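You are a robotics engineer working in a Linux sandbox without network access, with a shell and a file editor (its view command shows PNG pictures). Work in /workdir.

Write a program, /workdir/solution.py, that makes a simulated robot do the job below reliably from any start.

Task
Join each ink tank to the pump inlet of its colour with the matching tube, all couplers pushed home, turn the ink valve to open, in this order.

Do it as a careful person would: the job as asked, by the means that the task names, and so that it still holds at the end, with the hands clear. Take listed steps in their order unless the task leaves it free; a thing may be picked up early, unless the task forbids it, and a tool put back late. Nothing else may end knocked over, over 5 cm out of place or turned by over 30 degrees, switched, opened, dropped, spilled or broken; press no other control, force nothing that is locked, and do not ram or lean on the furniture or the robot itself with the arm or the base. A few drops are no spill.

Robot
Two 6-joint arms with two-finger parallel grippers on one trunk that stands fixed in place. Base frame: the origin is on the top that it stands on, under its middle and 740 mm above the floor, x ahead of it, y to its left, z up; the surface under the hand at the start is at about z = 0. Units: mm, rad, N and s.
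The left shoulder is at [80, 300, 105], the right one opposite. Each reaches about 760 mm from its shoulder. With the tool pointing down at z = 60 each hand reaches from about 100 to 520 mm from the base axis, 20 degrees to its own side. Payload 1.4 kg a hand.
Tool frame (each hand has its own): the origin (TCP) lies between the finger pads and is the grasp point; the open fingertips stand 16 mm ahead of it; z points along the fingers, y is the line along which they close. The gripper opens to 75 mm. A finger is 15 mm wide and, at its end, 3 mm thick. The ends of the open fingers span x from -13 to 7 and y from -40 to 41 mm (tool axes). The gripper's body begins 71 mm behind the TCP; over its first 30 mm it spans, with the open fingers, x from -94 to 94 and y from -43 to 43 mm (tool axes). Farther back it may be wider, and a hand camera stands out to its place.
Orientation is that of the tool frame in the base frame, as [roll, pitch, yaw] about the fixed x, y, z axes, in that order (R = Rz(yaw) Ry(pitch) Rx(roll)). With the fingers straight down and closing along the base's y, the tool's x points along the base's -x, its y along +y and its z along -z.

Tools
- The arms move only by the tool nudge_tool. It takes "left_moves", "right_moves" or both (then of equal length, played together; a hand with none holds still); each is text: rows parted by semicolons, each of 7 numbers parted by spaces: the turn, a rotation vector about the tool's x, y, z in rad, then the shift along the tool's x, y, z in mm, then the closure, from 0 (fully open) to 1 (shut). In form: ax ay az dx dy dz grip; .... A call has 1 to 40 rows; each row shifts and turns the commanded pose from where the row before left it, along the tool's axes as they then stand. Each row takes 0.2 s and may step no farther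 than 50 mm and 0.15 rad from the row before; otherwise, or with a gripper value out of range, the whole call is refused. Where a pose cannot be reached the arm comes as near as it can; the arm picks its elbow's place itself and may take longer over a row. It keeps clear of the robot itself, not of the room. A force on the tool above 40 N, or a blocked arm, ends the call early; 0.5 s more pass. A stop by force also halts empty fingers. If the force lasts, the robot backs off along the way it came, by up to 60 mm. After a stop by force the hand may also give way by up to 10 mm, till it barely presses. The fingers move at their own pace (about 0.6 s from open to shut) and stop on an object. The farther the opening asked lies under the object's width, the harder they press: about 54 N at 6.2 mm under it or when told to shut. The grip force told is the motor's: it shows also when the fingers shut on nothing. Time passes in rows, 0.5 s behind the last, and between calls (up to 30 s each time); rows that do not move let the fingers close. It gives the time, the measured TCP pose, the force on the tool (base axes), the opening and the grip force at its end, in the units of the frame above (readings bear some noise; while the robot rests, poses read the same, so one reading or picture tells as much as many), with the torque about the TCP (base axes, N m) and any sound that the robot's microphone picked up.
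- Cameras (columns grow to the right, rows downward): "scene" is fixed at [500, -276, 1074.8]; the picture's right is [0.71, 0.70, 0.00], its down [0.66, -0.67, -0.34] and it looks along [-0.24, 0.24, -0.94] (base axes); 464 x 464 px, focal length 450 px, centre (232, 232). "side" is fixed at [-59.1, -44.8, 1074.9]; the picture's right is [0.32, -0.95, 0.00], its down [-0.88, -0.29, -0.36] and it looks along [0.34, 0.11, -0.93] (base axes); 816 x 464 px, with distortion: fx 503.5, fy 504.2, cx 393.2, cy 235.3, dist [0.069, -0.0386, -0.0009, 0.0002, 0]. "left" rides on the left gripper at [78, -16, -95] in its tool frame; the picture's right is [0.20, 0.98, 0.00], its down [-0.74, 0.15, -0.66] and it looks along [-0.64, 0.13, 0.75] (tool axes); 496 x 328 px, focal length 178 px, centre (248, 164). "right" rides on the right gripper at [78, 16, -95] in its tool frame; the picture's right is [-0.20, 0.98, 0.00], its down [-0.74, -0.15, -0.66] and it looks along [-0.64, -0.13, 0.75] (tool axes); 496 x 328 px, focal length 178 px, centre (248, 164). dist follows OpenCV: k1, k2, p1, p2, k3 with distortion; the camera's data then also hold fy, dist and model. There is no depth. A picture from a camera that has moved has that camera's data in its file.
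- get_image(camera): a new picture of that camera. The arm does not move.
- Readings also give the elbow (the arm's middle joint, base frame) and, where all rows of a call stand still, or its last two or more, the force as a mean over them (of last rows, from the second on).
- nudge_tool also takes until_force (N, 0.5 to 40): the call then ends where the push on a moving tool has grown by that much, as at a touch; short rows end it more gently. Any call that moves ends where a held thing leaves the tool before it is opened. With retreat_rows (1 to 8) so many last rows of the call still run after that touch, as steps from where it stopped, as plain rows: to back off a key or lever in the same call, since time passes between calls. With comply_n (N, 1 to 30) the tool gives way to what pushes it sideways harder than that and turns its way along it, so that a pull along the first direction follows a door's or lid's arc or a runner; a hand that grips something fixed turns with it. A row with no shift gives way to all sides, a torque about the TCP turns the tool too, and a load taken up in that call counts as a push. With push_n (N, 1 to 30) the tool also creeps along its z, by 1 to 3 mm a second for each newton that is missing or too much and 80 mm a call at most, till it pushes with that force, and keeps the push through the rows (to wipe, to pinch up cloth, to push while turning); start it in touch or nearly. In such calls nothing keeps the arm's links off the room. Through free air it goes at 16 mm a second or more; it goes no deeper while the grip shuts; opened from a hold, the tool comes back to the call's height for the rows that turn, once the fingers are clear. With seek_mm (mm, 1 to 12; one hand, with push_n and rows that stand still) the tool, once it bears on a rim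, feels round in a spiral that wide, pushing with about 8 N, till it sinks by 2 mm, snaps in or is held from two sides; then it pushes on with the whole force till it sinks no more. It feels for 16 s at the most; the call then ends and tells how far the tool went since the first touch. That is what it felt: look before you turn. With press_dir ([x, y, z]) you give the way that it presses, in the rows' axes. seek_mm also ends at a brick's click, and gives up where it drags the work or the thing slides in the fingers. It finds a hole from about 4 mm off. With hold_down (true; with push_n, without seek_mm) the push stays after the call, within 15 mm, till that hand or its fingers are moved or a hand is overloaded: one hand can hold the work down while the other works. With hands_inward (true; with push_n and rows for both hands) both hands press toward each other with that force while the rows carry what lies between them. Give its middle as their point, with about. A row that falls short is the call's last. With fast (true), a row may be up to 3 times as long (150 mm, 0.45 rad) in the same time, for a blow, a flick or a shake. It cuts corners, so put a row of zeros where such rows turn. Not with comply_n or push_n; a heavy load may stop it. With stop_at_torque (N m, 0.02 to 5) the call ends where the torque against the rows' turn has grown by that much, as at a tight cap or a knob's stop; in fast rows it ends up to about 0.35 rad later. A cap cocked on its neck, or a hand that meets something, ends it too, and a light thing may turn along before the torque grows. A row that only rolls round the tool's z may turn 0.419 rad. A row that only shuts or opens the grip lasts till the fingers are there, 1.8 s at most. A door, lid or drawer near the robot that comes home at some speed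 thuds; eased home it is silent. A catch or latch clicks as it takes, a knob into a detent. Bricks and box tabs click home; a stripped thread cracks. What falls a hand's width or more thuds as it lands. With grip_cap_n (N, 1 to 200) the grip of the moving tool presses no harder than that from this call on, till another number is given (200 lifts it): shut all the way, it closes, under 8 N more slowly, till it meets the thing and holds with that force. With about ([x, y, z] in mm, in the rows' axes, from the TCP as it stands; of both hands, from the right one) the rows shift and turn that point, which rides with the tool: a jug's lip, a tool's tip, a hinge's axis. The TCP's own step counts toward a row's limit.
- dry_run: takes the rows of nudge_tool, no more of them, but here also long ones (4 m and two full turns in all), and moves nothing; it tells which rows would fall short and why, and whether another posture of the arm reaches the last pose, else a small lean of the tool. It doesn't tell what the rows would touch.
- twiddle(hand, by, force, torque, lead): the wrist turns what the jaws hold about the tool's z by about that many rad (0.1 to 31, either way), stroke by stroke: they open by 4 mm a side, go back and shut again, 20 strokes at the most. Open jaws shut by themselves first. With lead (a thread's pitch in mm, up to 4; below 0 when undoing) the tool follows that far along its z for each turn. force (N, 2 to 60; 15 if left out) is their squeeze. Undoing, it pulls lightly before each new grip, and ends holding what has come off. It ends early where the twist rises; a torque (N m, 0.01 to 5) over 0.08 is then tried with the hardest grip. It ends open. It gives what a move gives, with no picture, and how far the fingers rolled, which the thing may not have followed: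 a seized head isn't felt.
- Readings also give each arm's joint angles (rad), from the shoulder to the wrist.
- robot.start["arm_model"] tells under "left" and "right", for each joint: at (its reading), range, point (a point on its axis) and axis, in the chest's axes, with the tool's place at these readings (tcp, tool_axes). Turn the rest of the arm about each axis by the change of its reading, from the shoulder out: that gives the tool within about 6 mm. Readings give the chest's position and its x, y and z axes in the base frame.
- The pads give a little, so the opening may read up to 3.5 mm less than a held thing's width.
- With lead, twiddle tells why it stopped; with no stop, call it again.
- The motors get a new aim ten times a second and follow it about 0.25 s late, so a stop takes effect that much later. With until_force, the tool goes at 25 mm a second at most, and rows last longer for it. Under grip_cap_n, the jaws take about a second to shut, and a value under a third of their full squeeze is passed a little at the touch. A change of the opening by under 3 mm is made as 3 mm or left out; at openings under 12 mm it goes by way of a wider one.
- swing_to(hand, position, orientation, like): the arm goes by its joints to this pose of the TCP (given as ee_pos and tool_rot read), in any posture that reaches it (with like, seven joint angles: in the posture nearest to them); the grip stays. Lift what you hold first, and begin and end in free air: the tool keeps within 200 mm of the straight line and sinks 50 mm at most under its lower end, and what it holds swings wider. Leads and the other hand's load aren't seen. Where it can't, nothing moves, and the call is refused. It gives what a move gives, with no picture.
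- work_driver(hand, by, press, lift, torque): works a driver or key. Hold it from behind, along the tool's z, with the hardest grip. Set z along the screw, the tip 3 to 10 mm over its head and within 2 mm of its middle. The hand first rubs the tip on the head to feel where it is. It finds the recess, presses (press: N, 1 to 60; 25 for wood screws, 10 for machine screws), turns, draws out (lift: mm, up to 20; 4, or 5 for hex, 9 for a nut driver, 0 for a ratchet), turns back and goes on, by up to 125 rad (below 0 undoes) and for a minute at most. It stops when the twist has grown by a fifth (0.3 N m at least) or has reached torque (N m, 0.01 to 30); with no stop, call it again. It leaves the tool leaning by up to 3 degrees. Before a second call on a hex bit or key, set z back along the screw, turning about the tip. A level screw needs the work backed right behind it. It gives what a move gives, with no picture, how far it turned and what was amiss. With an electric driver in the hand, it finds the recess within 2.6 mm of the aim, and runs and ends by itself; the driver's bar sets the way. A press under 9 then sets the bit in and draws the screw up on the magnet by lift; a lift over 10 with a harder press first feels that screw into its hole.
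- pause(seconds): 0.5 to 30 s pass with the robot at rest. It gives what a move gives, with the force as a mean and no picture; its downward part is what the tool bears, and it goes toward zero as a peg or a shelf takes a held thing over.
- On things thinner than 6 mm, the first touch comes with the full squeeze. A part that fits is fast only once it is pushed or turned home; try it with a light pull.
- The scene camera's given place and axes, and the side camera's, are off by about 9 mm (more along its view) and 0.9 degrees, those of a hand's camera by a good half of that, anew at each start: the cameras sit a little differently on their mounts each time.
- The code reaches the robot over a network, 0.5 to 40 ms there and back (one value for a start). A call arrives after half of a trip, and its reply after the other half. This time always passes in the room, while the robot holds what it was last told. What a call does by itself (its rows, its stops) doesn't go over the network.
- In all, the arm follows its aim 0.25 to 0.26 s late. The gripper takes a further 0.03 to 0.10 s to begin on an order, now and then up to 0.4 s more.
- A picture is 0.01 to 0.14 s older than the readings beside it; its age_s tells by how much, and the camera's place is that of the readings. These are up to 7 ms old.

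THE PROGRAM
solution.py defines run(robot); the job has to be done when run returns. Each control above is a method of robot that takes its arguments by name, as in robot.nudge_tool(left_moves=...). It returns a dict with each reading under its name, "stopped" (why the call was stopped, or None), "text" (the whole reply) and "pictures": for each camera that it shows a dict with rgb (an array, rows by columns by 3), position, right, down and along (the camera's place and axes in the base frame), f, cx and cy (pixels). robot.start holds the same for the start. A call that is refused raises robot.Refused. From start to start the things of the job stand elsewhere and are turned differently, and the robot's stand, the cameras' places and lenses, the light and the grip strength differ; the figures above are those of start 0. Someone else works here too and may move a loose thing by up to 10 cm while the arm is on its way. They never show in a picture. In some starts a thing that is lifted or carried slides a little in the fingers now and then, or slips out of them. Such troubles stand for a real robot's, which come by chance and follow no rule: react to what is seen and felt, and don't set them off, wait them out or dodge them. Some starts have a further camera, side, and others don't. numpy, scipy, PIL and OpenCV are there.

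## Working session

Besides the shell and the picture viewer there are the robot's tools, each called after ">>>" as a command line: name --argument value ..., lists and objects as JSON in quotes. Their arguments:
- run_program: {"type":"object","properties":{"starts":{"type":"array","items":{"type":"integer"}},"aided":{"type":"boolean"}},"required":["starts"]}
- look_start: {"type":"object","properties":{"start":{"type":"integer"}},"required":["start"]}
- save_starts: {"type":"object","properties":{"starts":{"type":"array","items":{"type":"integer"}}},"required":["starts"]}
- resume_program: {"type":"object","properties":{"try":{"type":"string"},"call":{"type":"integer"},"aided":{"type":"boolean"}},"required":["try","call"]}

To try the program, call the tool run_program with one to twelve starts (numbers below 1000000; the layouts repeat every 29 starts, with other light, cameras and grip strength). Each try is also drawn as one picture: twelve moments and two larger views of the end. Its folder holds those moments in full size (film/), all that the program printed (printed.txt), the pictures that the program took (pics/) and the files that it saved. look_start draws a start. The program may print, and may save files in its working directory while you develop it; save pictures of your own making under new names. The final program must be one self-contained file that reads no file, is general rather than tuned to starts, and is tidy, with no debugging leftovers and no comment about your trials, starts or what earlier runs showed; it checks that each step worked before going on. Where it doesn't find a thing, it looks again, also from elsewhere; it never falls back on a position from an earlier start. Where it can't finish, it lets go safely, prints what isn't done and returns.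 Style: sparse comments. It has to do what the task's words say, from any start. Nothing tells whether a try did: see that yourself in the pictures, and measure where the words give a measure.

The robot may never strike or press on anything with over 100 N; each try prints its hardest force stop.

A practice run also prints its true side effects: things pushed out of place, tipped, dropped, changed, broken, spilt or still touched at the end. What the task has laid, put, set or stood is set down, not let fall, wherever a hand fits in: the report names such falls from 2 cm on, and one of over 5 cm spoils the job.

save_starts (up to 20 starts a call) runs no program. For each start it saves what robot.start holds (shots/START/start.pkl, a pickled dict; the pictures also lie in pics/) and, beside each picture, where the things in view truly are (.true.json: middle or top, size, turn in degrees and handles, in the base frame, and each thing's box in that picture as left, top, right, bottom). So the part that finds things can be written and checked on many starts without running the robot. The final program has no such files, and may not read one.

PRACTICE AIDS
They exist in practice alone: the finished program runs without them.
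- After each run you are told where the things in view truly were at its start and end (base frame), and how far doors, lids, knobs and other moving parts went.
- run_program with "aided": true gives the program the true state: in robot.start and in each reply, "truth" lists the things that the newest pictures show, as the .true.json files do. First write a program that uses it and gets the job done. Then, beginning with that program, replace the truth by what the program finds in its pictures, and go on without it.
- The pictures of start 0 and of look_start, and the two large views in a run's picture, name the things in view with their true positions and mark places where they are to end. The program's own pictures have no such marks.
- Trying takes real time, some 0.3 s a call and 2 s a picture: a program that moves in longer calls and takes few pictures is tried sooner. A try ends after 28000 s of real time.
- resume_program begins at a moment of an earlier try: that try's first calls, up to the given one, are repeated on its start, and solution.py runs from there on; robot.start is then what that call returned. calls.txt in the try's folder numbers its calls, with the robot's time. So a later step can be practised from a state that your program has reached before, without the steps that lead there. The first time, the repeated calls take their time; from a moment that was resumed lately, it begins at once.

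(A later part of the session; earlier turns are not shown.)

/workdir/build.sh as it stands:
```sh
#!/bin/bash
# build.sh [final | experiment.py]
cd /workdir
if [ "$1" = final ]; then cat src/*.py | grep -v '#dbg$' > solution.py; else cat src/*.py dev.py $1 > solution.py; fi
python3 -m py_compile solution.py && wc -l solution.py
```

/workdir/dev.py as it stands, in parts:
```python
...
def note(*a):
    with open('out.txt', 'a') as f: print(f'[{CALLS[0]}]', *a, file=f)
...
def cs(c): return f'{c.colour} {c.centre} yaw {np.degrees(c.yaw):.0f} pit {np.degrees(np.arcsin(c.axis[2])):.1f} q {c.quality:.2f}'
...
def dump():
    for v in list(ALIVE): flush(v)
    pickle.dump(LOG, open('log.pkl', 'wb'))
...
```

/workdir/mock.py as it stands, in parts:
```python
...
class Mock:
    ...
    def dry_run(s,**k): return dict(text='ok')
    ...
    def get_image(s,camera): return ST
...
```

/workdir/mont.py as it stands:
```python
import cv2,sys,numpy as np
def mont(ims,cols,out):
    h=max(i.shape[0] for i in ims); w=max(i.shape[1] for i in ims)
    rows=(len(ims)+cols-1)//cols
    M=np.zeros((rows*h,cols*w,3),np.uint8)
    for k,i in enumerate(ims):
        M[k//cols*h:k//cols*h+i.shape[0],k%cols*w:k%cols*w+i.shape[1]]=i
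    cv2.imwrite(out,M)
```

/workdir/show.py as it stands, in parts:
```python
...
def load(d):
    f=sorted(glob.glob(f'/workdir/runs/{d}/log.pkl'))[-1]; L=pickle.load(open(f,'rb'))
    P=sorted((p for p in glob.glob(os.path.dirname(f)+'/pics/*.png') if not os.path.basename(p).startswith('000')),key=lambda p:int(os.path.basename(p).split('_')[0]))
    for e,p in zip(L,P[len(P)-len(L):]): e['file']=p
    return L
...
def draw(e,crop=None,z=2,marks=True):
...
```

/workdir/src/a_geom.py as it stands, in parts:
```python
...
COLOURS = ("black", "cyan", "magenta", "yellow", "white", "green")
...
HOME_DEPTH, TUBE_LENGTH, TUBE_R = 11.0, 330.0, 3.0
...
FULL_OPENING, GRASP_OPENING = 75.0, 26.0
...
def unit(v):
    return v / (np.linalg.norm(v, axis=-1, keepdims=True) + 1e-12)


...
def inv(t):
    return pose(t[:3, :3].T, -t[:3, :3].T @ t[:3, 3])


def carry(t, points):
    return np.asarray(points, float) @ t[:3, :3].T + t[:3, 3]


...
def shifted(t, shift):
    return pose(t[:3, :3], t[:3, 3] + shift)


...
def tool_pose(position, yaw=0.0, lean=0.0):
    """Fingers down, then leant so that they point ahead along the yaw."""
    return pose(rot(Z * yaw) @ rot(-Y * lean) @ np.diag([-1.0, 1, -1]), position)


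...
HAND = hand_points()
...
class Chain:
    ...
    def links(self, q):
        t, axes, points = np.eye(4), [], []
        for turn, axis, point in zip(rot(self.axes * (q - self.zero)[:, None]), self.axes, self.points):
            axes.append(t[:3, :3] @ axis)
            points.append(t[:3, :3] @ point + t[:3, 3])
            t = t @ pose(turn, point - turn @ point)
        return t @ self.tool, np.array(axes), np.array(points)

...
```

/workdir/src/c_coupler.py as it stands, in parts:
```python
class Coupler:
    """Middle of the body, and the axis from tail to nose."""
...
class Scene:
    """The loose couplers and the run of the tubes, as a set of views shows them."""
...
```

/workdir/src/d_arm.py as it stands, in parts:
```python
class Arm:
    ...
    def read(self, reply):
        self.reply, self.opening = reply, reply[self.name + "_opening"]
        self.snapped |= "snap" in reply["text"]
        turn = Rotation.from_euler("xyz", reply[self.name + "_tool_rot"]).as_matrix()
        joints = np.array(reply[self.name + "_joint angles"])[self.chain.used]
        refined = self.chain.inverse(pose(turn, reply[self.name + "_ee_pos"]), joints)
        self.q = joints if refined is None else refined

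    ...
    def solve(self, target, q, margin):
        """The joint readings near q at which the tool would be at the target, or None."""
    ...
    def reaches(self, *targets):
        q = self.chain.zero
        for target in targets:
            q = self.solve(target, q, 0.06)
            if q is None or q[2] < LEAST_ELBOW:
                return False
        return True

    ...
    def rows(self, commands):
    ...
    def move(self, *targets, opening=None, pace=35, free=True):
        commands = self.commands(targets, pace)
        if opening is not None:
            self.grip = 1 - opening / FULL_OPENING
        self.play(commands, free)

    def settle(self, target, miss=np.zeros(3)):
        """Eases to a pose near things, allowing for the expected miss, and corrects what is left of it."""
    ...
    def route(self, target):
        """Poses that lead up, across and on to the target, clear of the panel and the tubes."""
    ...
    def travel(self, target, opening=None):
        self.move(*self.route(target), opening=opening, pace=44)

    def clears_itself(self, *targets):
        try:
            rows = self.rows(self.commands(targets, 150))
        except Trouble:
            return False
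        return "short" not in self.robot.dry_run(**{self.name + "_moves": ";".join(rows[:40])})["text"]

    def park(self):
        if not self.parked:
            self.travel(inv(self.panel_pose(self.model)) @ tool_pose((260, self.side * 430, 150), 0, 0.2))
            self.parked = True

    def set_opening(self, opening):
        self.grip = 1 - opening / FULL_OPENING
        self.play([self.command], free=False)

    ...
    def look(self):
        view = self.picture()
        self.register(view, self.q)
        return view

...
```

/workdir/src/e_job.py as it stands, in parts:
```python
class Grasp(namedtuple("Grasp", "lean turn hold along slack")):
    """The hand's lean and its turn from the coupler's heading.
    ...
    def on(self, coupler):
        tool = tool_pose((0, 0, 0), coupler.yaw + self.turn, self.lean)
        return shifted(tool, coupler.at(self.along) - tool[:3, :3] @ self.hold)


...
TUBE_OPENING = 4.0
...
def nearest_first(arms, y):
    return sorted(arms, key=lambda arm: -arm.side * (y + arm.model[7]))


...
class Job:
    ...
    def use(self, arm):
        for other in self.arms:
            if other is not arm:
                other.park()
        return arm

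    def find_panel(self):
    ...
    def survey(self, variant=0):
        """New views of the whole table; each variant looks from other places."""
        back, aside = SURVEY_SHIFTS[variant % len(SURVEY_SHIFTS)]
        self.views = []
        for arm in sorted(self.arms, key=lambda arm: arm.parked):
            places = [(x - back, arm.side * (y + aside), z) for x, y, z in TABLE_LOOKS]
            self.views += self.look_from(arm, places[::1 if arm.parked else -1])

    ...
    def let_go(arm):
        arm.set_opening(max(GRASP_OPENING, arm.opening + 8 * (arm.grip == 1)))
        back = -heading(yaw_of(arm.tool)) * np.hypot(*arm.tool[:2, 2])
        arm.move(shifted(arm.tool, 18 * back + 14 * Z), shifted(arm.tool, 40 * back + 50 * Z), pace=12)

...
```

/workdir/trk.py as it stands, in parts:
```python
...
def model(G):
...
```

View /workdir/v/b.png

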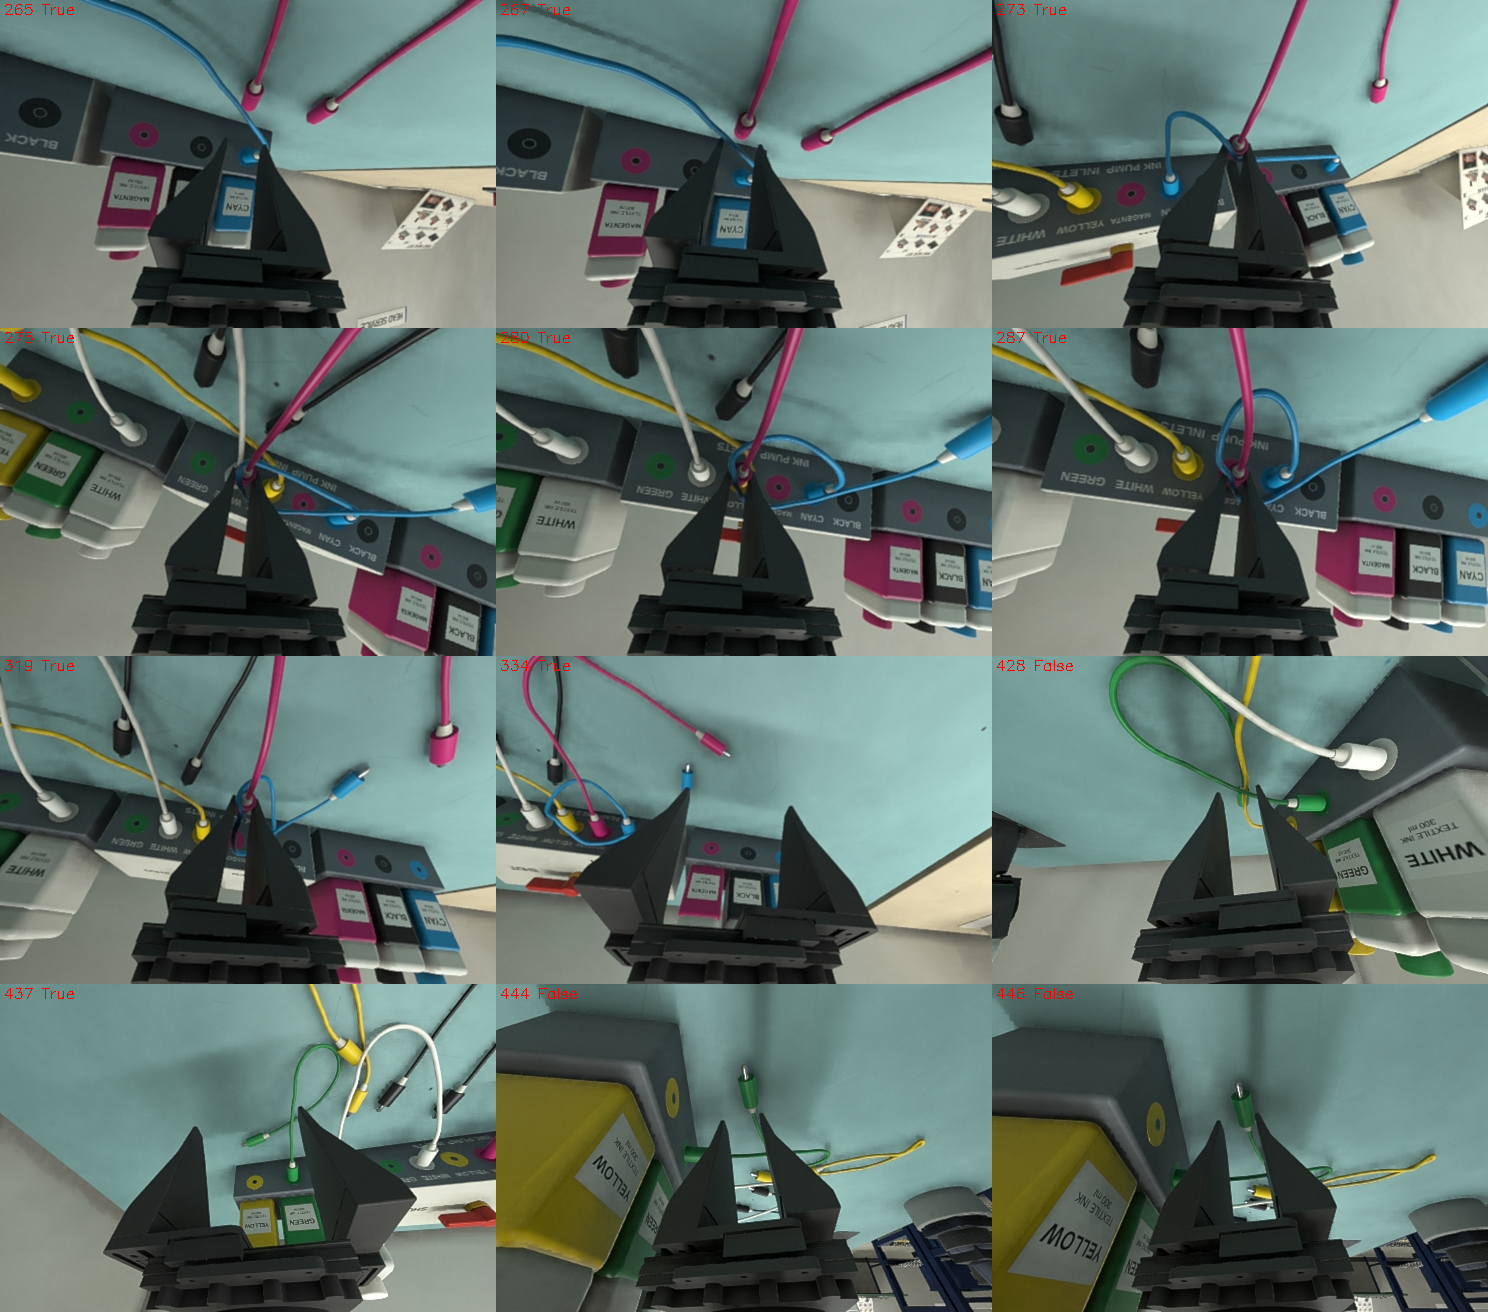

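```bash
cd /workdir; cp -r src src_v3; cat > x5.py <<'E'

def experiment(robot):
    job = Job(robot); L, R = job.arms
    # self-collision map, with the raw model
    R.park(); rng = np.random.default_rng(0); D = []
    L.move(tool_pose((-145, 250, 110), 0, 0.3))
    while len(D) < 500:
        p = np.array([rng.uniform(-330, -90), rng.uniform(60, 540), rng.choice([12, 12, 60, 105])])
        t = tool_pose(p, rng.uniform(-1.7, 1.7), rng.choice([0, 0.15, 0.45, 0.63, 0.735]))
        q = L.solve(t, L.chain.zero, 0.03)
        if q is None or q[2] < 2.2: continue
        qs = list(np.linspace(L.q, q, 7)[1:])
        txt = robot.dry_run(left_moves=';'.join(L.rows(qs)[:40]))['text']
        D.append((q, txt, len(L.rows(qs))))
    pickle.dump(D, open('selfc.pkl', 'wb'))
    job.find_panel()
    scene = Scene(job.views, job.panel)
    out = []
    for colour in COLOURS:
        ends = [e for e in scene.runs if e.colour == colour]
        run = max((scene.runs[e] for e in ends), key=len)
        out.append((abs(ends[0].centre[1] + ends[-1].centre[1] + 2 * L.model[7]), colour, run))
    for n, (_, colour, run) in enumerate(sorted(out, key=lambda o: o[0])):
        k = min(20, len(run) - 2)
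        piece = Coupler(colour, (*run[k, :2], TUBE_R), unit((run[k + 1] - run[k - 1]) * [1, 1, 0]))
        yb = piece.centre[1] + L.model[7]
        goal = np.array([-365, piece.centre[1] * (1 if n < 2 else 0.85), 0]) if abs(yb) < 230 else np.array([-320, np.sign(yb) * 500 - L.model[7], 0])
        shift = (goal - piece.centre) * [1, 1, 0]
        done = False
        for arm in nearest_first(job.arms, piece.centre[1]):
            for g in [Grasp(lean, turn, (1, 0, 13), 0, 1) for lean in (0.15, 0, 0.3) for turn in (0, np.pi)]:
                t = g.on(piece)
                if done or not arm.reaches(t, shifted(t, shift)): continue
                job.use(arm)
                if not arm.clears_itself(*arm.route(t), shifted(t, shift)): continue
                note('drag', colour, arm.name, cs(piece), shift, g)
                try:
                    arm.travel(shifted(t, Z * 40), GRASP_OPENING); arm.look(); arm.settle(t); arm.set_opening(TUBE_OPENING)
                    note(' pinched', arm.opening, arm.reply[arm.name + '_finger_force'])
                    arm.move(shifted(t, Z * 6), shifted(t, shift + Z * 6), shifted(t, shift + Z * 1), pace=15)
                    job.let_go(arm)
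                except Trouble as e: note('T', e)
                robot.get_image(camera='scene')
                done = True
        if not done: note('no way', colour, cs(piece), shift)
    for a in job.arms: a.park()
    robot.get_image(camera='scene')
    job.survey(1)
    for e in Scene(job.views, job.panel).loose: note('  ', cs(e))
    for a in job.arms: a.park()
E
./build.sh x5.py
```

```text
1788 solution.py
```

>>> run_program --starts '[0,6,12]'

```text
start 0: the program ran to its end; ended at 68 s after 543 calls; force stops 0; side effects: none; picture: runs/027_start0/film.png
truly, at the start (base frame, mm): magenta ink tube middle [266.0, 296.0, 3.0]; magenta coupler middle [370.0, 314.0, 8.0], turned -98.0 degrees; magenta coupler middle [361.0, 251.0, 8.0], turned -98.0 degrees; cyan ink tube middle [180.0, 56.0, 4.0]; cyan coupler middle [267.0, 115.0, 7.0], turned -72.0 degrees; cyan coupler middle [284.0, 57.0, 8.0], turned -75.0 degrees; white ink tube middle [283.0, 65.0, 3.0]; white coupler middle [386.0, 94.0, 8.0], turned -91.0 degrees; white coupler middle [382.0, 30.0, 8.0], turned -91.0 degrees; black ink tube middle [226.0, -20.0, 3.0]; black coupler middle [330.0, -27.0, 8.0], turned -113.0 degrees; black coupler middle [310.0, -88.0, 8.0], turned -112.0 degrees; yellow ink tube middle [249.0, -174.0, 3.0]; yellow coupler middle [355.0, -185.0, 8.0], turned -113.0 degrees; yellow coupler middle [329.0, -244.0, 8.0], turned -113.0 degrees; green ink tube middle [297.0, -389.0, 3.0]
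truly, at the end (base frame, mm): magenta ink tube middle [266.0, 296.0, 3.0]; magenta coupler middle [370.0, 314.0, 8.0], turned -98.0 degrees; magenta coupler middle [361.0, 251.0, 8.0], turned -98.0 degrees; cyan ink tube middle [65.0, 72.0, 3.0]; cyan coupler middle [179.0, 89.0, 8.0], turned -93.0 degrees; cyan coupler middle [150.0, 32.0, 8.0], turned -88.0 degrees; white ink tube middle [197.0, 45.0, 3.0]; white coupler middle [300.0, 78.0, 8.0], turned -87.0 degrees; white coupler middle [296.0, 18.0, 8.0], turned -87.0 degrees; black ink tube middle [103.0, -13.0, 3.0]; black coupler middle [201.0, 4.0, 8.0], turned -98.0 degrees; black coupler middle [206.0, -48.0, 8.0], turned -94.0 degrees; yellow ink tube middle [249.0, -174.0, 3.0]; yellow coupler middle [355.0, -185.0, 8.0], turned -113.0 degrees; yellow coupler middle [329.0, -244.0, 8.0], turned -113.0 degrees; green ink tube middle [297.0, -389.0, 3.0]
CRASH

start 6: the program ran to its end; ended at 70 s after 543 calls; force stops 0; side effects: ink yellow tube is still touched; picture: runs/027_start6/film.png
truly, at the start (base frame, mm): magenta ink tube middle [249.0, 356.0, 3.0]; magenta coupler middle [338.0, 414.0, 8.0], turned -75.0 degrees; magenta coupler middle [355.0, 352.0, 8.0], turned -75.0 degrees; cyan ink tube middle [264.0, 277.0, 4.0]; cyan coupler middle [372.0, 297.0, 7.0], turned -92.0 degrees; cyan coupler middle [356.0, 245.0, 7.0], turned -91.0 degrees; white ink tube middle [282.0, 198.0, 3.0]; white coupler middle [388.0, 190.0, 8.0], turned -110.0 degrees; white coupler middle [364.0, 131.0, 8.0], turned -112.0 degrees; black ink tube middle [264.0, 58.0, 3.0]; black coupler middle [369.0, 50.0, 8.0], turned -112.0 degrees; black coupler middle [345.0, -10.0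, 8.0], turned -112.0 degrees; yellow ink tube middle [213.0, -81.0, 3.0]; yellow coupler middle [318.0, -68.0, 8.0], turned -100.0 degrees; yellow coupler middle [307.0, -130.0, 8.0], turned -100.0 degrees; green ink tube middle [262.0, -217.0, 3.0]
truly, at the end (base frame, mm): magenta ink tube middle [249.0, 356.0, 3.0]; magenta coupler middle [338.0, 414.0, 8.0], turned -75.0 degrees; magenta coupler middle [355.0, 352.0, 8.0], turned -75.0 degrees; cyan ink tube middle [264.0, 277.0, 4.0]; cyan coupler middle [372.0, 297.0, 7.0], turned -92.0 degrees; cyan coupler middle [356.0, 245.0, 7.0], turned -91.0 degrees; white ink tube middle [282.0, 198.0, 3.0]; white coupler middle [388.0, 190.0, 8.0], turned -110.0 degrees; white coupler middle [364.0, 131.0, 8.0], turned -112.0 degrees; black ink tube middle [264.0, 58.0, 3.0]; black coupler middle [369.0, 50.0, 8.0], turned -112.0 degrees; black coupler middle [345.0, -10.0, 8.0], turned -112.0 degrees; yellow ink tube middle [157.0, -133.0, 64.0]; yellow coupler middle [175.0, -183.0, 22.0], turned 96.0 degrees; yellow coupler middle [185.0, -207.0, 7.0], turned 34.0 degrees; green ink tube middle [260.0, -232.0, 3.0]
CRASH

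start 12: the program ran to its end; ended at 135 s after 594 calls; force stops 0; side effects: none; picture: runs/027_start12/film.png
truly, at the start (base frame, mm): magenta ink tube middle [175.0, 329.0, 3.0]; magenta coupler middle [276.0, 298.0, 8.0], turned -125.0 degrees; magenta coupler middle [240.0, 246.0, 8.0], turned -125.0 degrees; cyan ink tube middle [265.0, 162.0, 3.0]; cyan coupler middle [350.0, 224.0, 8.0], turned -71.0 degrees; cyan coupler middle [371.0, 164.0, 8.0], turned -71.0 degrees; white ink tube middle [204.0, 45.0, 3.0]; white coupler middle [308.0, 65.0, 8.0], turned -97.0 degrees; white coupler middle [300.0, 1.0, 8.0], turned -97.0 degrees; black ink tube middle [262.0, -113.0, 3.0]; black coupler middle [350.0, -64.0, 8.0], turned -71.0 degrees; black coupler middle [370.0, -125.0, 8.0], turned -71.0 degrees; yellow ink tube middle [194.0, -188.0, 3.0]; yellow coupler middle [290.0, -145.0, 8.0], turned -84.0 degrees; yellow coupler middle [297.0, -208.0, 8.0], turned -84.0 degrees; green ink tube middle [293.0, -395.0, 3.0]
truly, at the end (base frame, mm): magenta ink tube middle [175.0, 329.0, 3.0]; magenta coupler middle [276.0, 298.0, 8.0], turned -125.0 degrees; magenta coupler middle [240.0, 246.0, 8.0], turned -125.0 degrees; cyan ink tube middle [131.0, 130.0, 3.0]; cyan coupler middle [224.0, 178.0, 8.0], turned -80.0 degrees; cyan coupler middle [236.0, 118.0, 8.0], turned -79.0 degrees; white ink tube middle [204.0, 46.0, 3.0]; white coupler middle [308.0, 65.0, 8.0], turned -97.0 degrees; white coupler middle [300.0, 1.0, 8.0], turned -97.0 degrees; black ink tube middle [135.0, -112.0, 3.0]; black coupler middle [218.0, -64.0, 8.0], turned -75.0 degrees; black coupler middle [248.0, -126.0, 8.0], turned -74.0 degrees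; yellow ink tube middle [194.0, -188.0, 3.0]; yellow coupler middle [290.0, -145.0, 8.0], turned -84.0 degrees; yellow coupler middle [297.0, -208.0, 8.0], turned -84.0 degrees; green ink tube middle [174.0, -479.0, 3.0]
```

```bash
cd /workdir; for s in 0 6 12; do cut -c1-220 runs/027_start$s/out.txt | tail -32; done; python3 - <<'E'
import pickle,collections,re
D=pickle.load(open('/workdir/runs/027_start0/selfc.pkl','rb'))
c=collections.Counter(re.sub(r'[\d.]+','N',d[1]) for d in D)
for k,v in c.most_common(12): print(v,k[:400])
E
```

```text
[543]    STOP t: 68.2
left_ee_pos: [259.4, 426.9, 150.7]
left_tool_rot: [-3.136, 0.193, -3.105]
left_wrist_force: [-1.4, 0.0, -0.3]
left_ft_torque: [-0.01, -0.04, 0.03]
left_opening: 75.0
left_finger_force: 0.0
lef False
[543] Traceback (most recent call last):
  File "solution.py", line 1735, in run
    try: (globals().get('experiment') or run_real)(Proxy(robot))
         ~~~~~~~~~~~~~~~~~~~~~~~~~~~~~~~~~~~~~~~~~^^^^^^^^^^^^^^
  File "solution.py", line 1772, in experiment
    job.use(arm)
    ~~~~~~~^^^^^
  File "solution.py", line 1403, in use
    other.park()
    ~~~~~~~~~~^^
  File "solution.py", line 1064, in park
    self.travel(inv(self.panel_pose(self.model)) @ tool_pose((260, self.side * 430, 150), 0, 0.2))
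    ~~~~~~~~~~~^^^^^^^^^^^^^^^^^^^^^^^^^^^^^^^^^^^^^^^^^^^^^^^^^^^^^^^^^^^^^^^^^^^^^^^^^^^^^^^^^^^
  File "solution.py", line 1053, in travel
    self.move(*self.route(target), opening=opening, pace=44)
    ~~~~~~~~~^^^^^^^^^^^^^^^^^^^^^^^^^^^^^^^^^^^^^^^^^^^^^^^
  File "solution.py", line 1031, in move
    self.play(commands, free)
    ~~~~~~~~~^^^^^^^^^^^^^^^^
  File "solution.py", line 1001, in play
    raise Stopped(f"the {self.name} arm was stopped: {self.reply['stopped'] or 'out of reach'}")
<run_path>.Stopped: the right arm was stopped: out of reach

[543] END 166 cpu 10 MB 277
[543]    STOP t: 70.0
left_ee_pos: [271.2, 427.5, 152.8]
left_tool_rot: [-3.14, 0.223, 3.133]
left_wrist_force: [-0.8, 0.4, -0.5]
left_ft_torque: [0.02, -0.03, -0.01]
left_opening: 74.9
left_finger_force: 0.0
left_ False
[543] Traceback (most recent call last):
  File "solution.py", line 1735, in run
    try: (globals().get('experiment') or run_real)(Proxy(robot))
         ~~~~~~~~~~~~~~~~~~~~~~~~~~~~~~~~~~~~~~~~~^^^^^^^^^^^^^^
  File "solution.py", line 1772, in experiment
    job.use(arm)
    ~~~~~~~^^^^^
  File "solution.py", line 1403, in use
    other.park()
    ~~~~~~~~~~^^
  File "solution.py", line 1064, in park
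    self.travel(inv(self.panel_pose(self.model)) @ tool_pose((260, self.side * 430, 150), 0, 0.2))
    ~~~~~~~~~~~^^^^^^^^^^^^^^^^^^^^^^^^^^^^^^^^^^^^^^^^^^^^^^^^^^^^^^^^^^^^^^^^^^^^^^^^^^^^^^^^^^^
  File "solution.py", line 1053, in travel
    self.move(*self.route(target), opening=opening, pace=44)
    ~~~~~~~~~^^^^^^^^^^^^^^^^^^^^^^^^^^^^^^^^^^^^^^^^^^^^^^^
  File "solution.py", line 1031, in move
    self.play(commands, free)
    ~~~~~~~~~^^^^^^^^^^^^^^^^
  File "solution.py", line 1001, in play
    raise Stopped(f"the {self.name} arm was stopped: {self.reply['stopped'] or 'out of reach'}")
<run_path>.Stopped: the right arm was stopped: out of reach

[543] END 164 cpu 10 MB 276
[528] drag white left white [-236.5   90.5    3. ] yaw 177 pit 0.0 q 0.00 [-128.5    0.    -0. ] Grasp(lean=0.15, turn=3.141592653589793, hold=(1, 0, 13), along=0, slack=1)
[531]   at [ 0.3  0.3 -0.9 -0.3 -0.3  0.1] [0.8, 0.0, 0.6]
[532]  pinched 4.5 0.0
[539] drag black right black [-241.2 -115.     3. ] yaw -80 pit 0.0 q 0.00 [-123.8    0.    -0. ] Grasp(lean=0, turn=3.141592653589793, hold=(1, 0, 13), along=0, slack=1)
[542]   at [ 0.7  0.2  0.  -0.2 -0.1  0. ] [0.4, 0.1, 0.5]
[543]  pinched 4.4 1.4
[550] no way yellow yellow [-247.6 -211.4    3. ] yaw -177 pit 0.0 q 0.00 [-117.4   31.7   -0. ]
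[552] drag cyan left cyan [-229.7  147.9    3. ] yaw 117 pit 0.0 q 0.00 [-135.3  -22.2   -0. ] Grasp(lean=0.15, turn=3.141592653589793, hold=(1, 0, 13), along=0, slack=1)
[555]   at [ 0.   0.4 -0.5  0.1 -0.2  0.2] [1.2, 0.9, 1.8]
[556]  pinched 3.8 2.2
[564] no way magenta magenta [-256.7  374.2    3. ] yaw 149 pit 0.0 q 0.00 [-63.3 131.9  -0. ]
[566] drag green right green [-208.7 -399.4    3. ] yaw -88 pit 0.0 q 0.00 [-111.3  -94.5   -0. ] Grasp(lean=0.15, turn=0, hold=(1, 0, 13), along=0, slack=1)
[569]   at [-0.6 -0.1 -0.2  0.1 -0.1 -0.2] [0.2, -0.6, 0.9]
[570]  pinched 3.9 3.1
[593]    black [-187.7 -116.     7.8] yaw 16 pit -0.3 q 5.20
[593]    black [-217.9  -54.1    7.5] yaw 15 pit -0.1 q 2.34
[593]    cyan [-212.2  188.     7.5] yaw 11 pit -0.2 q 2.98
[593]    cyan [-199.4  126.9    7.2] yaw 10 pit -0.1 q 2.66
[593]    magenta [-196.   256.4    7.6] yaw -34 pit 0.1 q 3.74
[593]    magenta [-159.9  309.1    7.6] yaw -34 pit 0.2 q 2.67
[593]    yellow [-145.5 -134.8    7.7] yaw 7 pit 0.5 q 5.95
[593]    yellow [-138.7 -198.6    7.8] yaw 6 pit 0.0 q 5.28
[593]    white [-135.7   11.7    7.5] yaw -7 pit -0.0 q 6.41
[593]    white [-128.6   75.4    7.6] yaw -7 pit -0.5 q 6.35
[593]    green [-160.8 -461.5    7.6] yaw 28 pit 0.0 q 2.02
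[593]    green [-182.3 -387.3    7.6] yaw 31 pit 0.0 q 1.86
[594] END 238 cpu 14 MB 276
368 every row is in reach
15 left hand would fall short: row N, N, N, N (row N: the arm would meet the robot's body; short by N mm and N rad; no clear posture reaches the last pose from here)
11 left hand would fall short: row N (row N: the arm would meet the robot's body; short by N mm and N rad; no clear posture reaches the last pose from here; it does with the tool turned by [-N, N, N] rad about the base axes)
10 left hand would fall short: row N, N (row N: the arm would meet the robot's body; short by N mm and N rad; no clear posture reaches the last pose from here; it does with the tool turned by [-N, N, N] rad about the base axes)
8 left hand would fall short: row N, N (row N: the arm would meet the robot's body; short by N mm and N rad; no clear posture reaches the last pose from here; it does with the tool turned by [N, N, N] rad about the base axes)
7 left hand would fall short: row N (row N: the arm would meet the robot's body; short by N mm and N rad; no clear posture reaches the last pose from here; it does with the tool turned by [-N, N, -N] rad about the base axes)
7 left hand would fall short: row N, N, N (row N: the arm would meet the robot's body; short by N mm and N rad; no clear posture reaches the last pose from here)
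6 left hand would fall short: row N (row N: the arm would meet the robot's body; short by N mm and N rad; no clear posture reaches the last pose from here; it does with the tool turned by [N, N, N] rad about the base axes)
6 left hand would fall short: row N, N, N (row N: the arm would meet the robot's body; short by N mm and N rad; no clear posture reaches the last pose from here; it does with the tool turned by [-N, N, -N] rad about the base axes)
6 left hand would fall short: row N, N (row N: the arm would meet the robot's body; short by N mm and N rad; no clear posture reaches the last pose from here)
5 left hand would fall short: row N, N, N (row N: the arm would meet the robot's body; short by N mm and N rad; no clear posture reaches the last pose from here; it does with the tool turned by [N, N, N] rad about the base axes)
4 left hand would fall short: row N, N, N, N, N, N (row N: the arm would meet the robot's body; short by N mm and N rad; no clear posture reaches the last pose from here)
```

View /workdir/runs/027_start12/film.png

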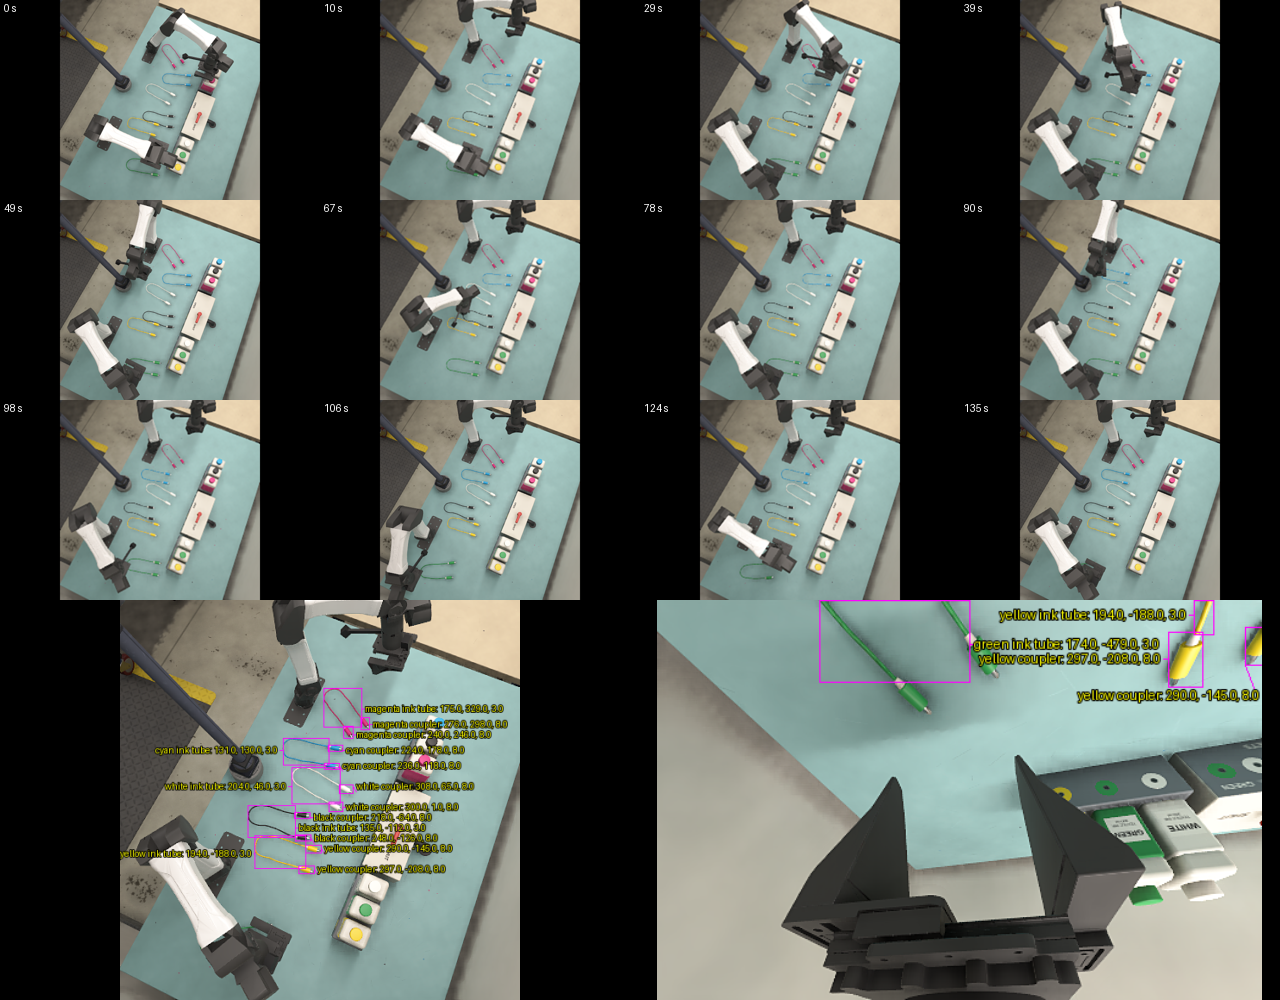

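```bash
cd /workdir; grep -v "^left_\|^ \|^<\|^lef" runs/027_start0/out.txt | head -20 | cut -c1-200;  grep -v "^left_\|^ \|^<\|^lef" runs/027_start6/out.txt | head -20 | cut -c1-200; cat > sc.py <<'E'
from mock import *
import re
r=Mock(); j=Job(r); r.job=j; a=j.arms[0]
D=pickle.load(open('runs/027_start0/selfc.pkl','rb'))
print(set(re.findall(r'row \d+: ([a-zA-Z\' ]+)',' '.join(d[1] for d in D))))
Q=np.array([d[0] for d in D]); bad=np.array(['short' in d[1] for d in D]); last=np.array([bool(re.search(r'[ ,]%d \('%d[2],d[1])) for d in D])
print(bad.sum(),last.sum())
import matplotlib; matplotlib.use('Agg'); import matplotlib.pyplot as plt
P=[]
for q in Q:
    t,ax,pts=a.chain.links(q); u=np.array([np.cos(q[0]),np.sin(q[0]),0])
    cam=carry(t,[78,-16,-95]); h=carry(t,HAND)
    P.append((np.hypot(*(h[:,:2]-[60,300]).T).min(),np.hypot(*(cam[:2]-[60,300])),np.hypot(*(pts[4][:2]-[60,300])),np.hypot(*(t[:2,3]-[60,300])),t[2,3],np.degrees(q[2]),np.degrees(q[3]),np.degrees(q[1]),np.degrees(q[4]),np.degrees(q[5])))
P=np.array(P); f,A=plt.subplots(2,3,figsize=(16,9)); N='hand cam wrist tcp z q3 q4 q2 q5 q6'.split()
for ax,(i,k) in zip(A.ravel(),((0,4),(0,5),(5,6),(3,5),(2,5),(1,5))):
    ax.scatter(P[:,i],P[:,k],c=np.where(last,'r',np.where(bad,'orange','g')),s=9); ax.set_xlabel(N[i]); ax.set_ylabel(N[k])
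plt.tight_layout(); plt.savefig('v/a.png',dpi=90)
E
python3 sc.py
```

```text
[533] drag black right black [-221.8   29.7    3. ] yaw 169 pit 0.0 q 0.00 [-143.2    0.    -0. ] Grasp(lean=0.15, turn=3.141592653589793, hold=(1, 0, 13), along=0, slack=1)
[536]   at [-0.2  1.1  3.5  0.2 -0.1 -0.1] [0.7, 0.1, 5.9]
[537]   at [ 0.2  0.6  3.   0.4 -0.1 -0. ] [-0.3, 0.5, 6.0]
[538]  pinched 4.8 4.5
[543]    STOP t: 68.2
[543] Traceback (most recent call last):

[543] END 166 cpu 10 MB 277
[534] no way black black [-229.2  -45.7    3. ] yaw -141 pit 0.0 q 0.00 [-135.8    0.    -0. ]
[535] drag yellow right yellow [-217.  -136.7    3. ] yaw 173 pit 0.0 q 0.00 [-148.    0.   -0.] Grasp(lean=0.15, turn=0, hold=(1, 0, 13), along=0, slack=1)
[538]   at [ 1.6 -0.9  1.8 -0.2 -0.2  0.3] [-0.5, -0.5, 5.5]
[539]   at [ 1.2 -0.3  1.7 -0.2 -0.2  0.3] [-0.5, -0.5, 4.8]
[540]  pinched 3.8 2.0
[541]    STOP t: 66.1
[541] T the right arm was stopped: out of reach
[543]    STOP t: 70.0
[543] Traceback (most recent call last):

[543] END 164 cpu 10 MB 276
{"the arm would meet the robot's body"}
132 132Traceback (most recent call last):
  File "/workdir/sc.py", line 8, in <module>
    import matplotlib; matplotlib.use('Agg'); import matplotlib.pyplot as plt
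    ^^^^^^^^^^^^^^^^^
ModuleNotFoundError: No module named 'matplotlib'
```

```bash
cd /workdir; cat > plot.py <<'E'
import numpy as np,cv2
from mont import mont
def scatter(x,y,c,xl='',yl='',W=480,H=380):
    im=np.full((H,W,3),255,np.uint8); x=np.asarray(x,float); y=np.asarray(y,float)
    fx=lambda v:int(45+(v-x.min())/(np.ptp(x)+1e-9)*(W-55)); fy=lambda v:int(H-30-(v-y.min())/(np.ptp(y)+1e-9)*(H-45))
    for v in np.linspace(x.min(),x.max(),7): cv2.line(im,(fx(v),0),(fx(v),H-25),(225,225,225)); cv2.putText(im,f'{v:.3g}',(fx(v)-14,H-14),0,.38,(0,0,0))
    for v in np.linspace(y.min(),y.max(),7): cv2.line(im,(40,fy(v)),(W,fy(v)),(225,225,225)); cv2.putText(im,f'{v:.3g}',(2,fy(v)+4),0,.38,(0,0,0))
    for a,b,k in zip(x,y,c): cv2.circle(im,(fx(a),fy(b)),2,k,-1)
    cv2.putText(im,f'{yl} vs {xl}',(60,12),0,.45,(200,0,0)); return im
E
python3 - <<'E'
s=open('/workdir/sc.py').read()
s=s.replace("import matplotlib; matplotlib.use('Agg'); import matplotlib.pyplot as plt","from plot import *")
s=s[:s.index("P=np.array(P)")]+'''P=np.array(P); N='hand cam wrist tcp z q3 q4 q2 q5 q6'.split()
mont([scatter(P[:,i],P[:,k],[(0,0,255) if b else (0,160,0) for b in bad],N[i],N[k]) for i,k in ((0,4),(0,5),(5,6),(3,5),(2,5),(1,5))],3,'v/a.png')
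'''
open('/workdir/sc.py','w').write(s)
E
python3 sc.py
```

```text
{"the arm would meet the robot's body"}
132 132
```

View /workdir/v/a.png

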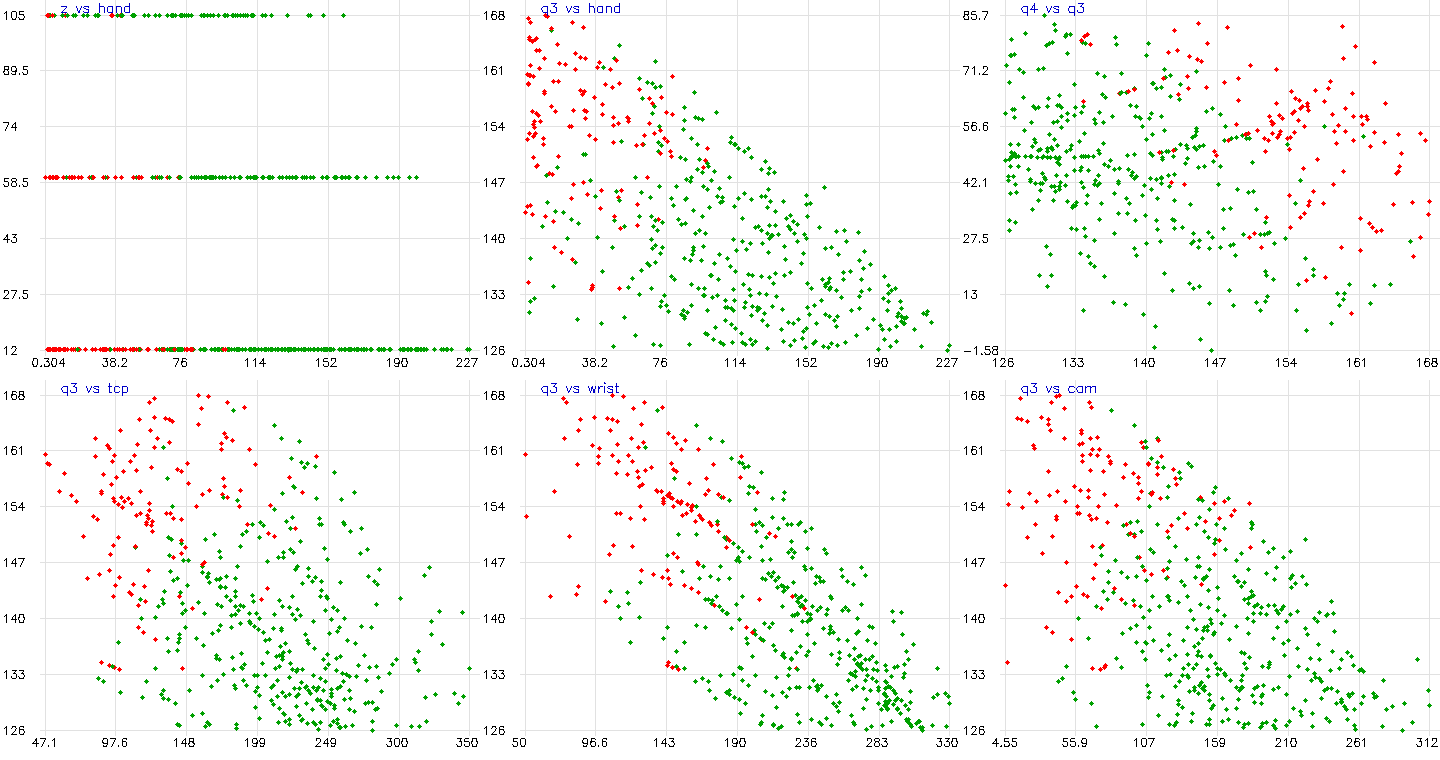

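```bash
cd /workdir; cat > sc2.py <<'E'
from mock import *
from plot import *
from scipy.optimize import minimize
r=Mock(); j=Job(r); r.job=j; a=j.arms[0]
D=pickle.load(open('runs/027_start0/selfc.pkl','rb'))
Q=np.array([d[0] for d in D]); bad=np.array(['short' in d[1] for d in D])
K=[a.chain.links(q) for q in Q]; T=np.array([k[0] for k in K]); PT=np.array([k[2] for k in K])
def seg(p,a,b):
    d=b-a; s=np.clip(((p-a)*d).sum(-1)/(d*d).sum(-1),0,1); return np.linalg.norm(p-a-s[...,None]*d,axis=-1)
def dists(H):
    P=np.einsum('nij,kj->nki',T[:,:3,:3],H)+T[:,None,:3,3]
    return seg(P,np.array([60,300,0.]),np.array([60,300,100.])),seg(P,PT[:,None,1],PT[:,None,2])
c,u=dists(HAND); col=[(0,0,255) if b else (0,160,0) for b in bad]
ims=[scatter(c.min(1),u.min(1),col,'col','upper')]
def model(x):
    H=x[:12].reshape(4,3); c,u=dists(H); return np.minimum(c-x[12:16],u-x[12:16]-x[16]).min(1)
best=None
for sy in (-1,0,1):
  x0=np.r_[78,-16,-100, 70,sy*60,-160, -70,0,-85, 0,0,-160, 90,80,90,90,-5.]
  f=lambda x:np.logaddexp(0,model(x)*np.where(bad,1,-1)/3).sum()+1e-4*((x-x0)**2).sum()
  o=minimize(f,x0,method='BFGS',options=dict(maxiter=150)); m=model(o.x); print(o.fun,o.x.round(),((m<0)!=bad).sum(),m[bad].max(),m[~bad].min())
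  if best is None or o.fun<best.fun: best=o
ims.append(scatter(model(best.x),np.minimum(c,u).min(1),col,'model','hand'))
mont(ims,2,'v/a.png')
E
python3 sc2.py
```

```text
57.16369712796507 [  89.  -17. -116.   62.  -31. -156.  -32.   -8.  -76.   52.   74. -160.   68.   72.  123.   41.   -9.] 21 31.777173037604385 -11.864324860311626
65.06588494602683 [  67.  -19. -124.  103.  -39. -191.  -33.   -8.  -75.    6.   92. -188.   68.   23.  110.   37.    5.] 19 42.598556870289784 -11.77555208874699
63.63854177248749 [  89.  -24. -121.   49.   80. -157.  -33.   -9.  -76.   -3.   -1. -159.   77.   50.  131.   88.  -17.] 20 42.99971140511576 -10.806934957472848
```

View /workdir/v/a.png

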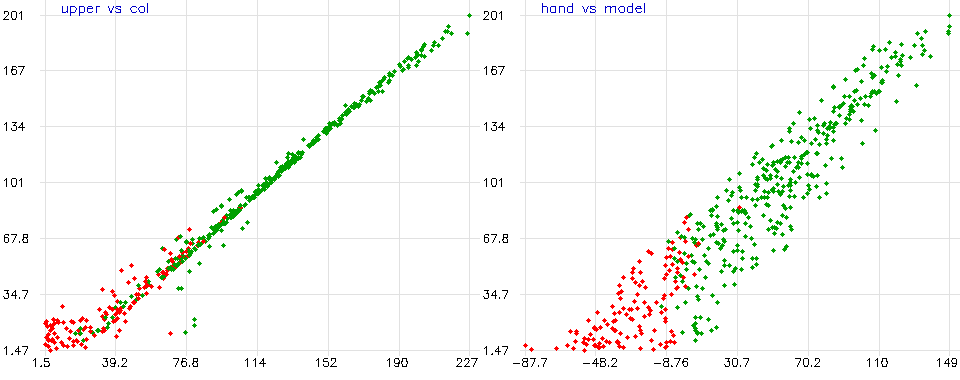

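```bash
cd /workdir; grep -n " seat \|STOP" runs/026_start3/out.txt | cut -c1-100 | sed -n 7,50p | tr '\n' ';'; echo; python3 -c "
from show import *
for r,a,b in (('026_start3',820,850),('026_start4',835,882),('026_start0',630,646)):
    print([(e['n'],e['arm'][0],e['tracked'],tuple((e['camera']@inv(e['mount']))[:3,3].round())) for e in load(r) if a<e['n']<b])" | sed 's/np.float64//g'; grep "held" runs/026_start[34]/out.txt | grep "q 0.[0-4][0-9] 1" | cut -c1-200; sed -n '845,852p' runs/026_start4/calls.txt
```

```text
407:[742]   seat 0 cyan -0.5 0;408:[742]   seat 1 black -1.75 0;409:[742]   seat 2 magenta -0.75 0;410:[742]   seat 3 black -1.5 0;411:[742]   seat 4 cyan -1.5 0;412:[748]   seat 5 magenta None 3;413:[755]   seat 6 yellow 3.25 3;425:[771]   seat 7 white -1.0 0;426:[771]   seat 8 green -1.5 0;427:[771]   seat 9 white 0.0 0;428:[771]   seat 10 green -1.25 0;429:[777]   seat 11 yellow None 3;460:[858]    STOP stopped in row 1 (right hand): the held thing left the tool; the commanded pose is;467:[892]    STOP stopped in row 4 (right hand): the held thing left the tool; the commanded pose is;473:[925]    STOP stopped in row 9 (right hand): the held thing left the tool; the commanded pose is;493:[986]   seat 0 cyan -0.5 0;494:[986]   seat 1 black -1.75 0;495:[986]   seat 2 magenta -0.75 0;496:[986]   seat 3 black -1.75 0;497:[986]   seat 4 cyan -1.75 0;498:[986]   seat 5 magenta -1.75 0;499:[986]   seat 6 yellow 0.5 0;500:[986]   seat 7 white -0.5 0;501:[986]   seat 8 green -1.5 0;502:[986]   seat 9 white 0.0 0;503:[986]   seat 10 green -1.25 0;504:[986]   seat 11 yellow -1.25 0;
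[(823, 'l', True, ((-110.0), (22.0), (64.0))), (825, 'l', True, ((-53.0), (21.0), (50.0))), (830, 'l', True, ((-30.0), (20.0), (52.0))), (838, 'l', True, ((-85.0), (53.0), (142.0))), (840, 'l', True, ((-143.0), (150.0), (138.0))), (842, 'l', True, ((-81.0), (259.0), (140.0))), (844, 'l', True, ((-143.0), (367.0), (137.0))), (847, 'r', True, ((-142.0), (-368.0), (137.0))), (849, 'r', True, ((-87.0), (-261.0), (142.0)))]
[(837, 'l', True, ((-141.0), (367.0), (138.0))), (840, 'r', False, ((-145.0), (-370.0), (139.0))), (842, 'r', False, ((-84.0), (-260.0), (142.0))), (844, 'r', True, ((-143.0), (-152.0), (142.0))), (846, 'r', True, ((-87.0), (-49.0), (141.0))), (848, 'r', False, ((-92.0), (-241.0), (120.0))), (851, 'r', True, ((-83.0), (-47.0), (139.0))), (853, 'r', True, ((-144.0), (-154.0), (140.0))), (855, 'r', False, ((-83.0), (-263.0), (139.0))), (857, 'r', True, ((-143.0), (-369.0), (139.0))), (860, 'l', True, ((-144.0), (369.0), (142.0))), (862, 'l', True, ((-87.0), (261.0), (141.0))), (864, 'l', True, ((-142.0), (148.0), (140.0))), (866, 'l', True, ((-84.0), (50.0), (142.0))), (869, 'r', False, ((-89.0), (-240.0), (122.0))), (871, 'r', False, ((-68.0), (-227.0), (131.0))), (873, 'r', False, ((-58.0), (-243.0), (108.0))), (875, 'r', False, ((-91.0), (-303.0), (114.0))), (877, 'r', False, ((-89.0), (-305.0), (126.0))), (879, 'r', False, ((-82.0), (-292.0), (97.0))), (881, 'r', True, ((-7.0), (-51.0), (136.0)))]
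[(632, 'r', True, ((-143.0), (-149.0), (139.0))), (634, 'r', True, ((-85.0), (-48.0), (139.0))), (636, 'r', True, ((-92.0), (-100.0), (119.0))), (638, 'r', True, ((-16.0), (-86.0), (117.0))), (640, 'r', True, ((-87.0), (-119.0), (110.0))), (642, 'r', True, ((-92.0), (-184.0), (120.0))), (645, 'r', True, ((-85.0), (-54.0), (138.0)))]
runs/026_start3/out.txt:[487]   held green [-5.6 -0.  15.1] yaw 180 pit 42.3 q 0.00 -> green [-5.5 -0.7 15.6] yaw 180 pit 41.1 q 0.26 13.5
runs/026_start3/out.txt:[508]   held green [-5.   0.  14.7] yaw -180 pit 42.2 q 0.00 -> green [-5.5 -0.4 14.9] yaw 180 pit 41.5 q 0.41 13.5
runs/026_start4/out.txt:[225]   held black [-4.8 -0.  17.1] yaw 180 pit 42.8 q 0.00 -> black [-6.4 -0.1 15.6] yaw 180 pit 42.0 q 0.41 13.4
runs/026_start4/out.txt:[247]   held black [-5.9 -0.  16. ] yaw -180 pit 42.7 q 0.00 -> black [-7.3  0.2 13.8] yaw 180 pit 40.4 q 0.45 13.4
runs/026_start4/out.txt:[754]   held cyan [-5.6 -0.  14.8] yaw 180 pit 41.8 q 0.00 -> cyan [-7.   0.5 16.2] yaw -180 pit 43.6 q 0.36 13.4
845 1107.2 s nudge_tool
846 1107.2 s get_image
847 1109.9 s nudge_tool
848 1110.0 s get_image
849 1111.8 s nudge_tool
850 1114.2 s nudge_tool
851 1114.2 s get_image
852 1116.3 s nudge_tool
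```

```bash
cd /workdir; python3 - <<'E'
from show import *
ims=[]
for r,ns in (('026_start3',[744,773,775,777]),('026_start4',[840,848,869,877]),('026_start0',[636,642]),('026_start3',[487,508]),('026_start4',[225,247,754])):
    ims+=[draw(e,None,1) for e in load(r) if e['n'] in ns]
mont(ims,3,'v/a.png')
E
```

```text
(no output)
```

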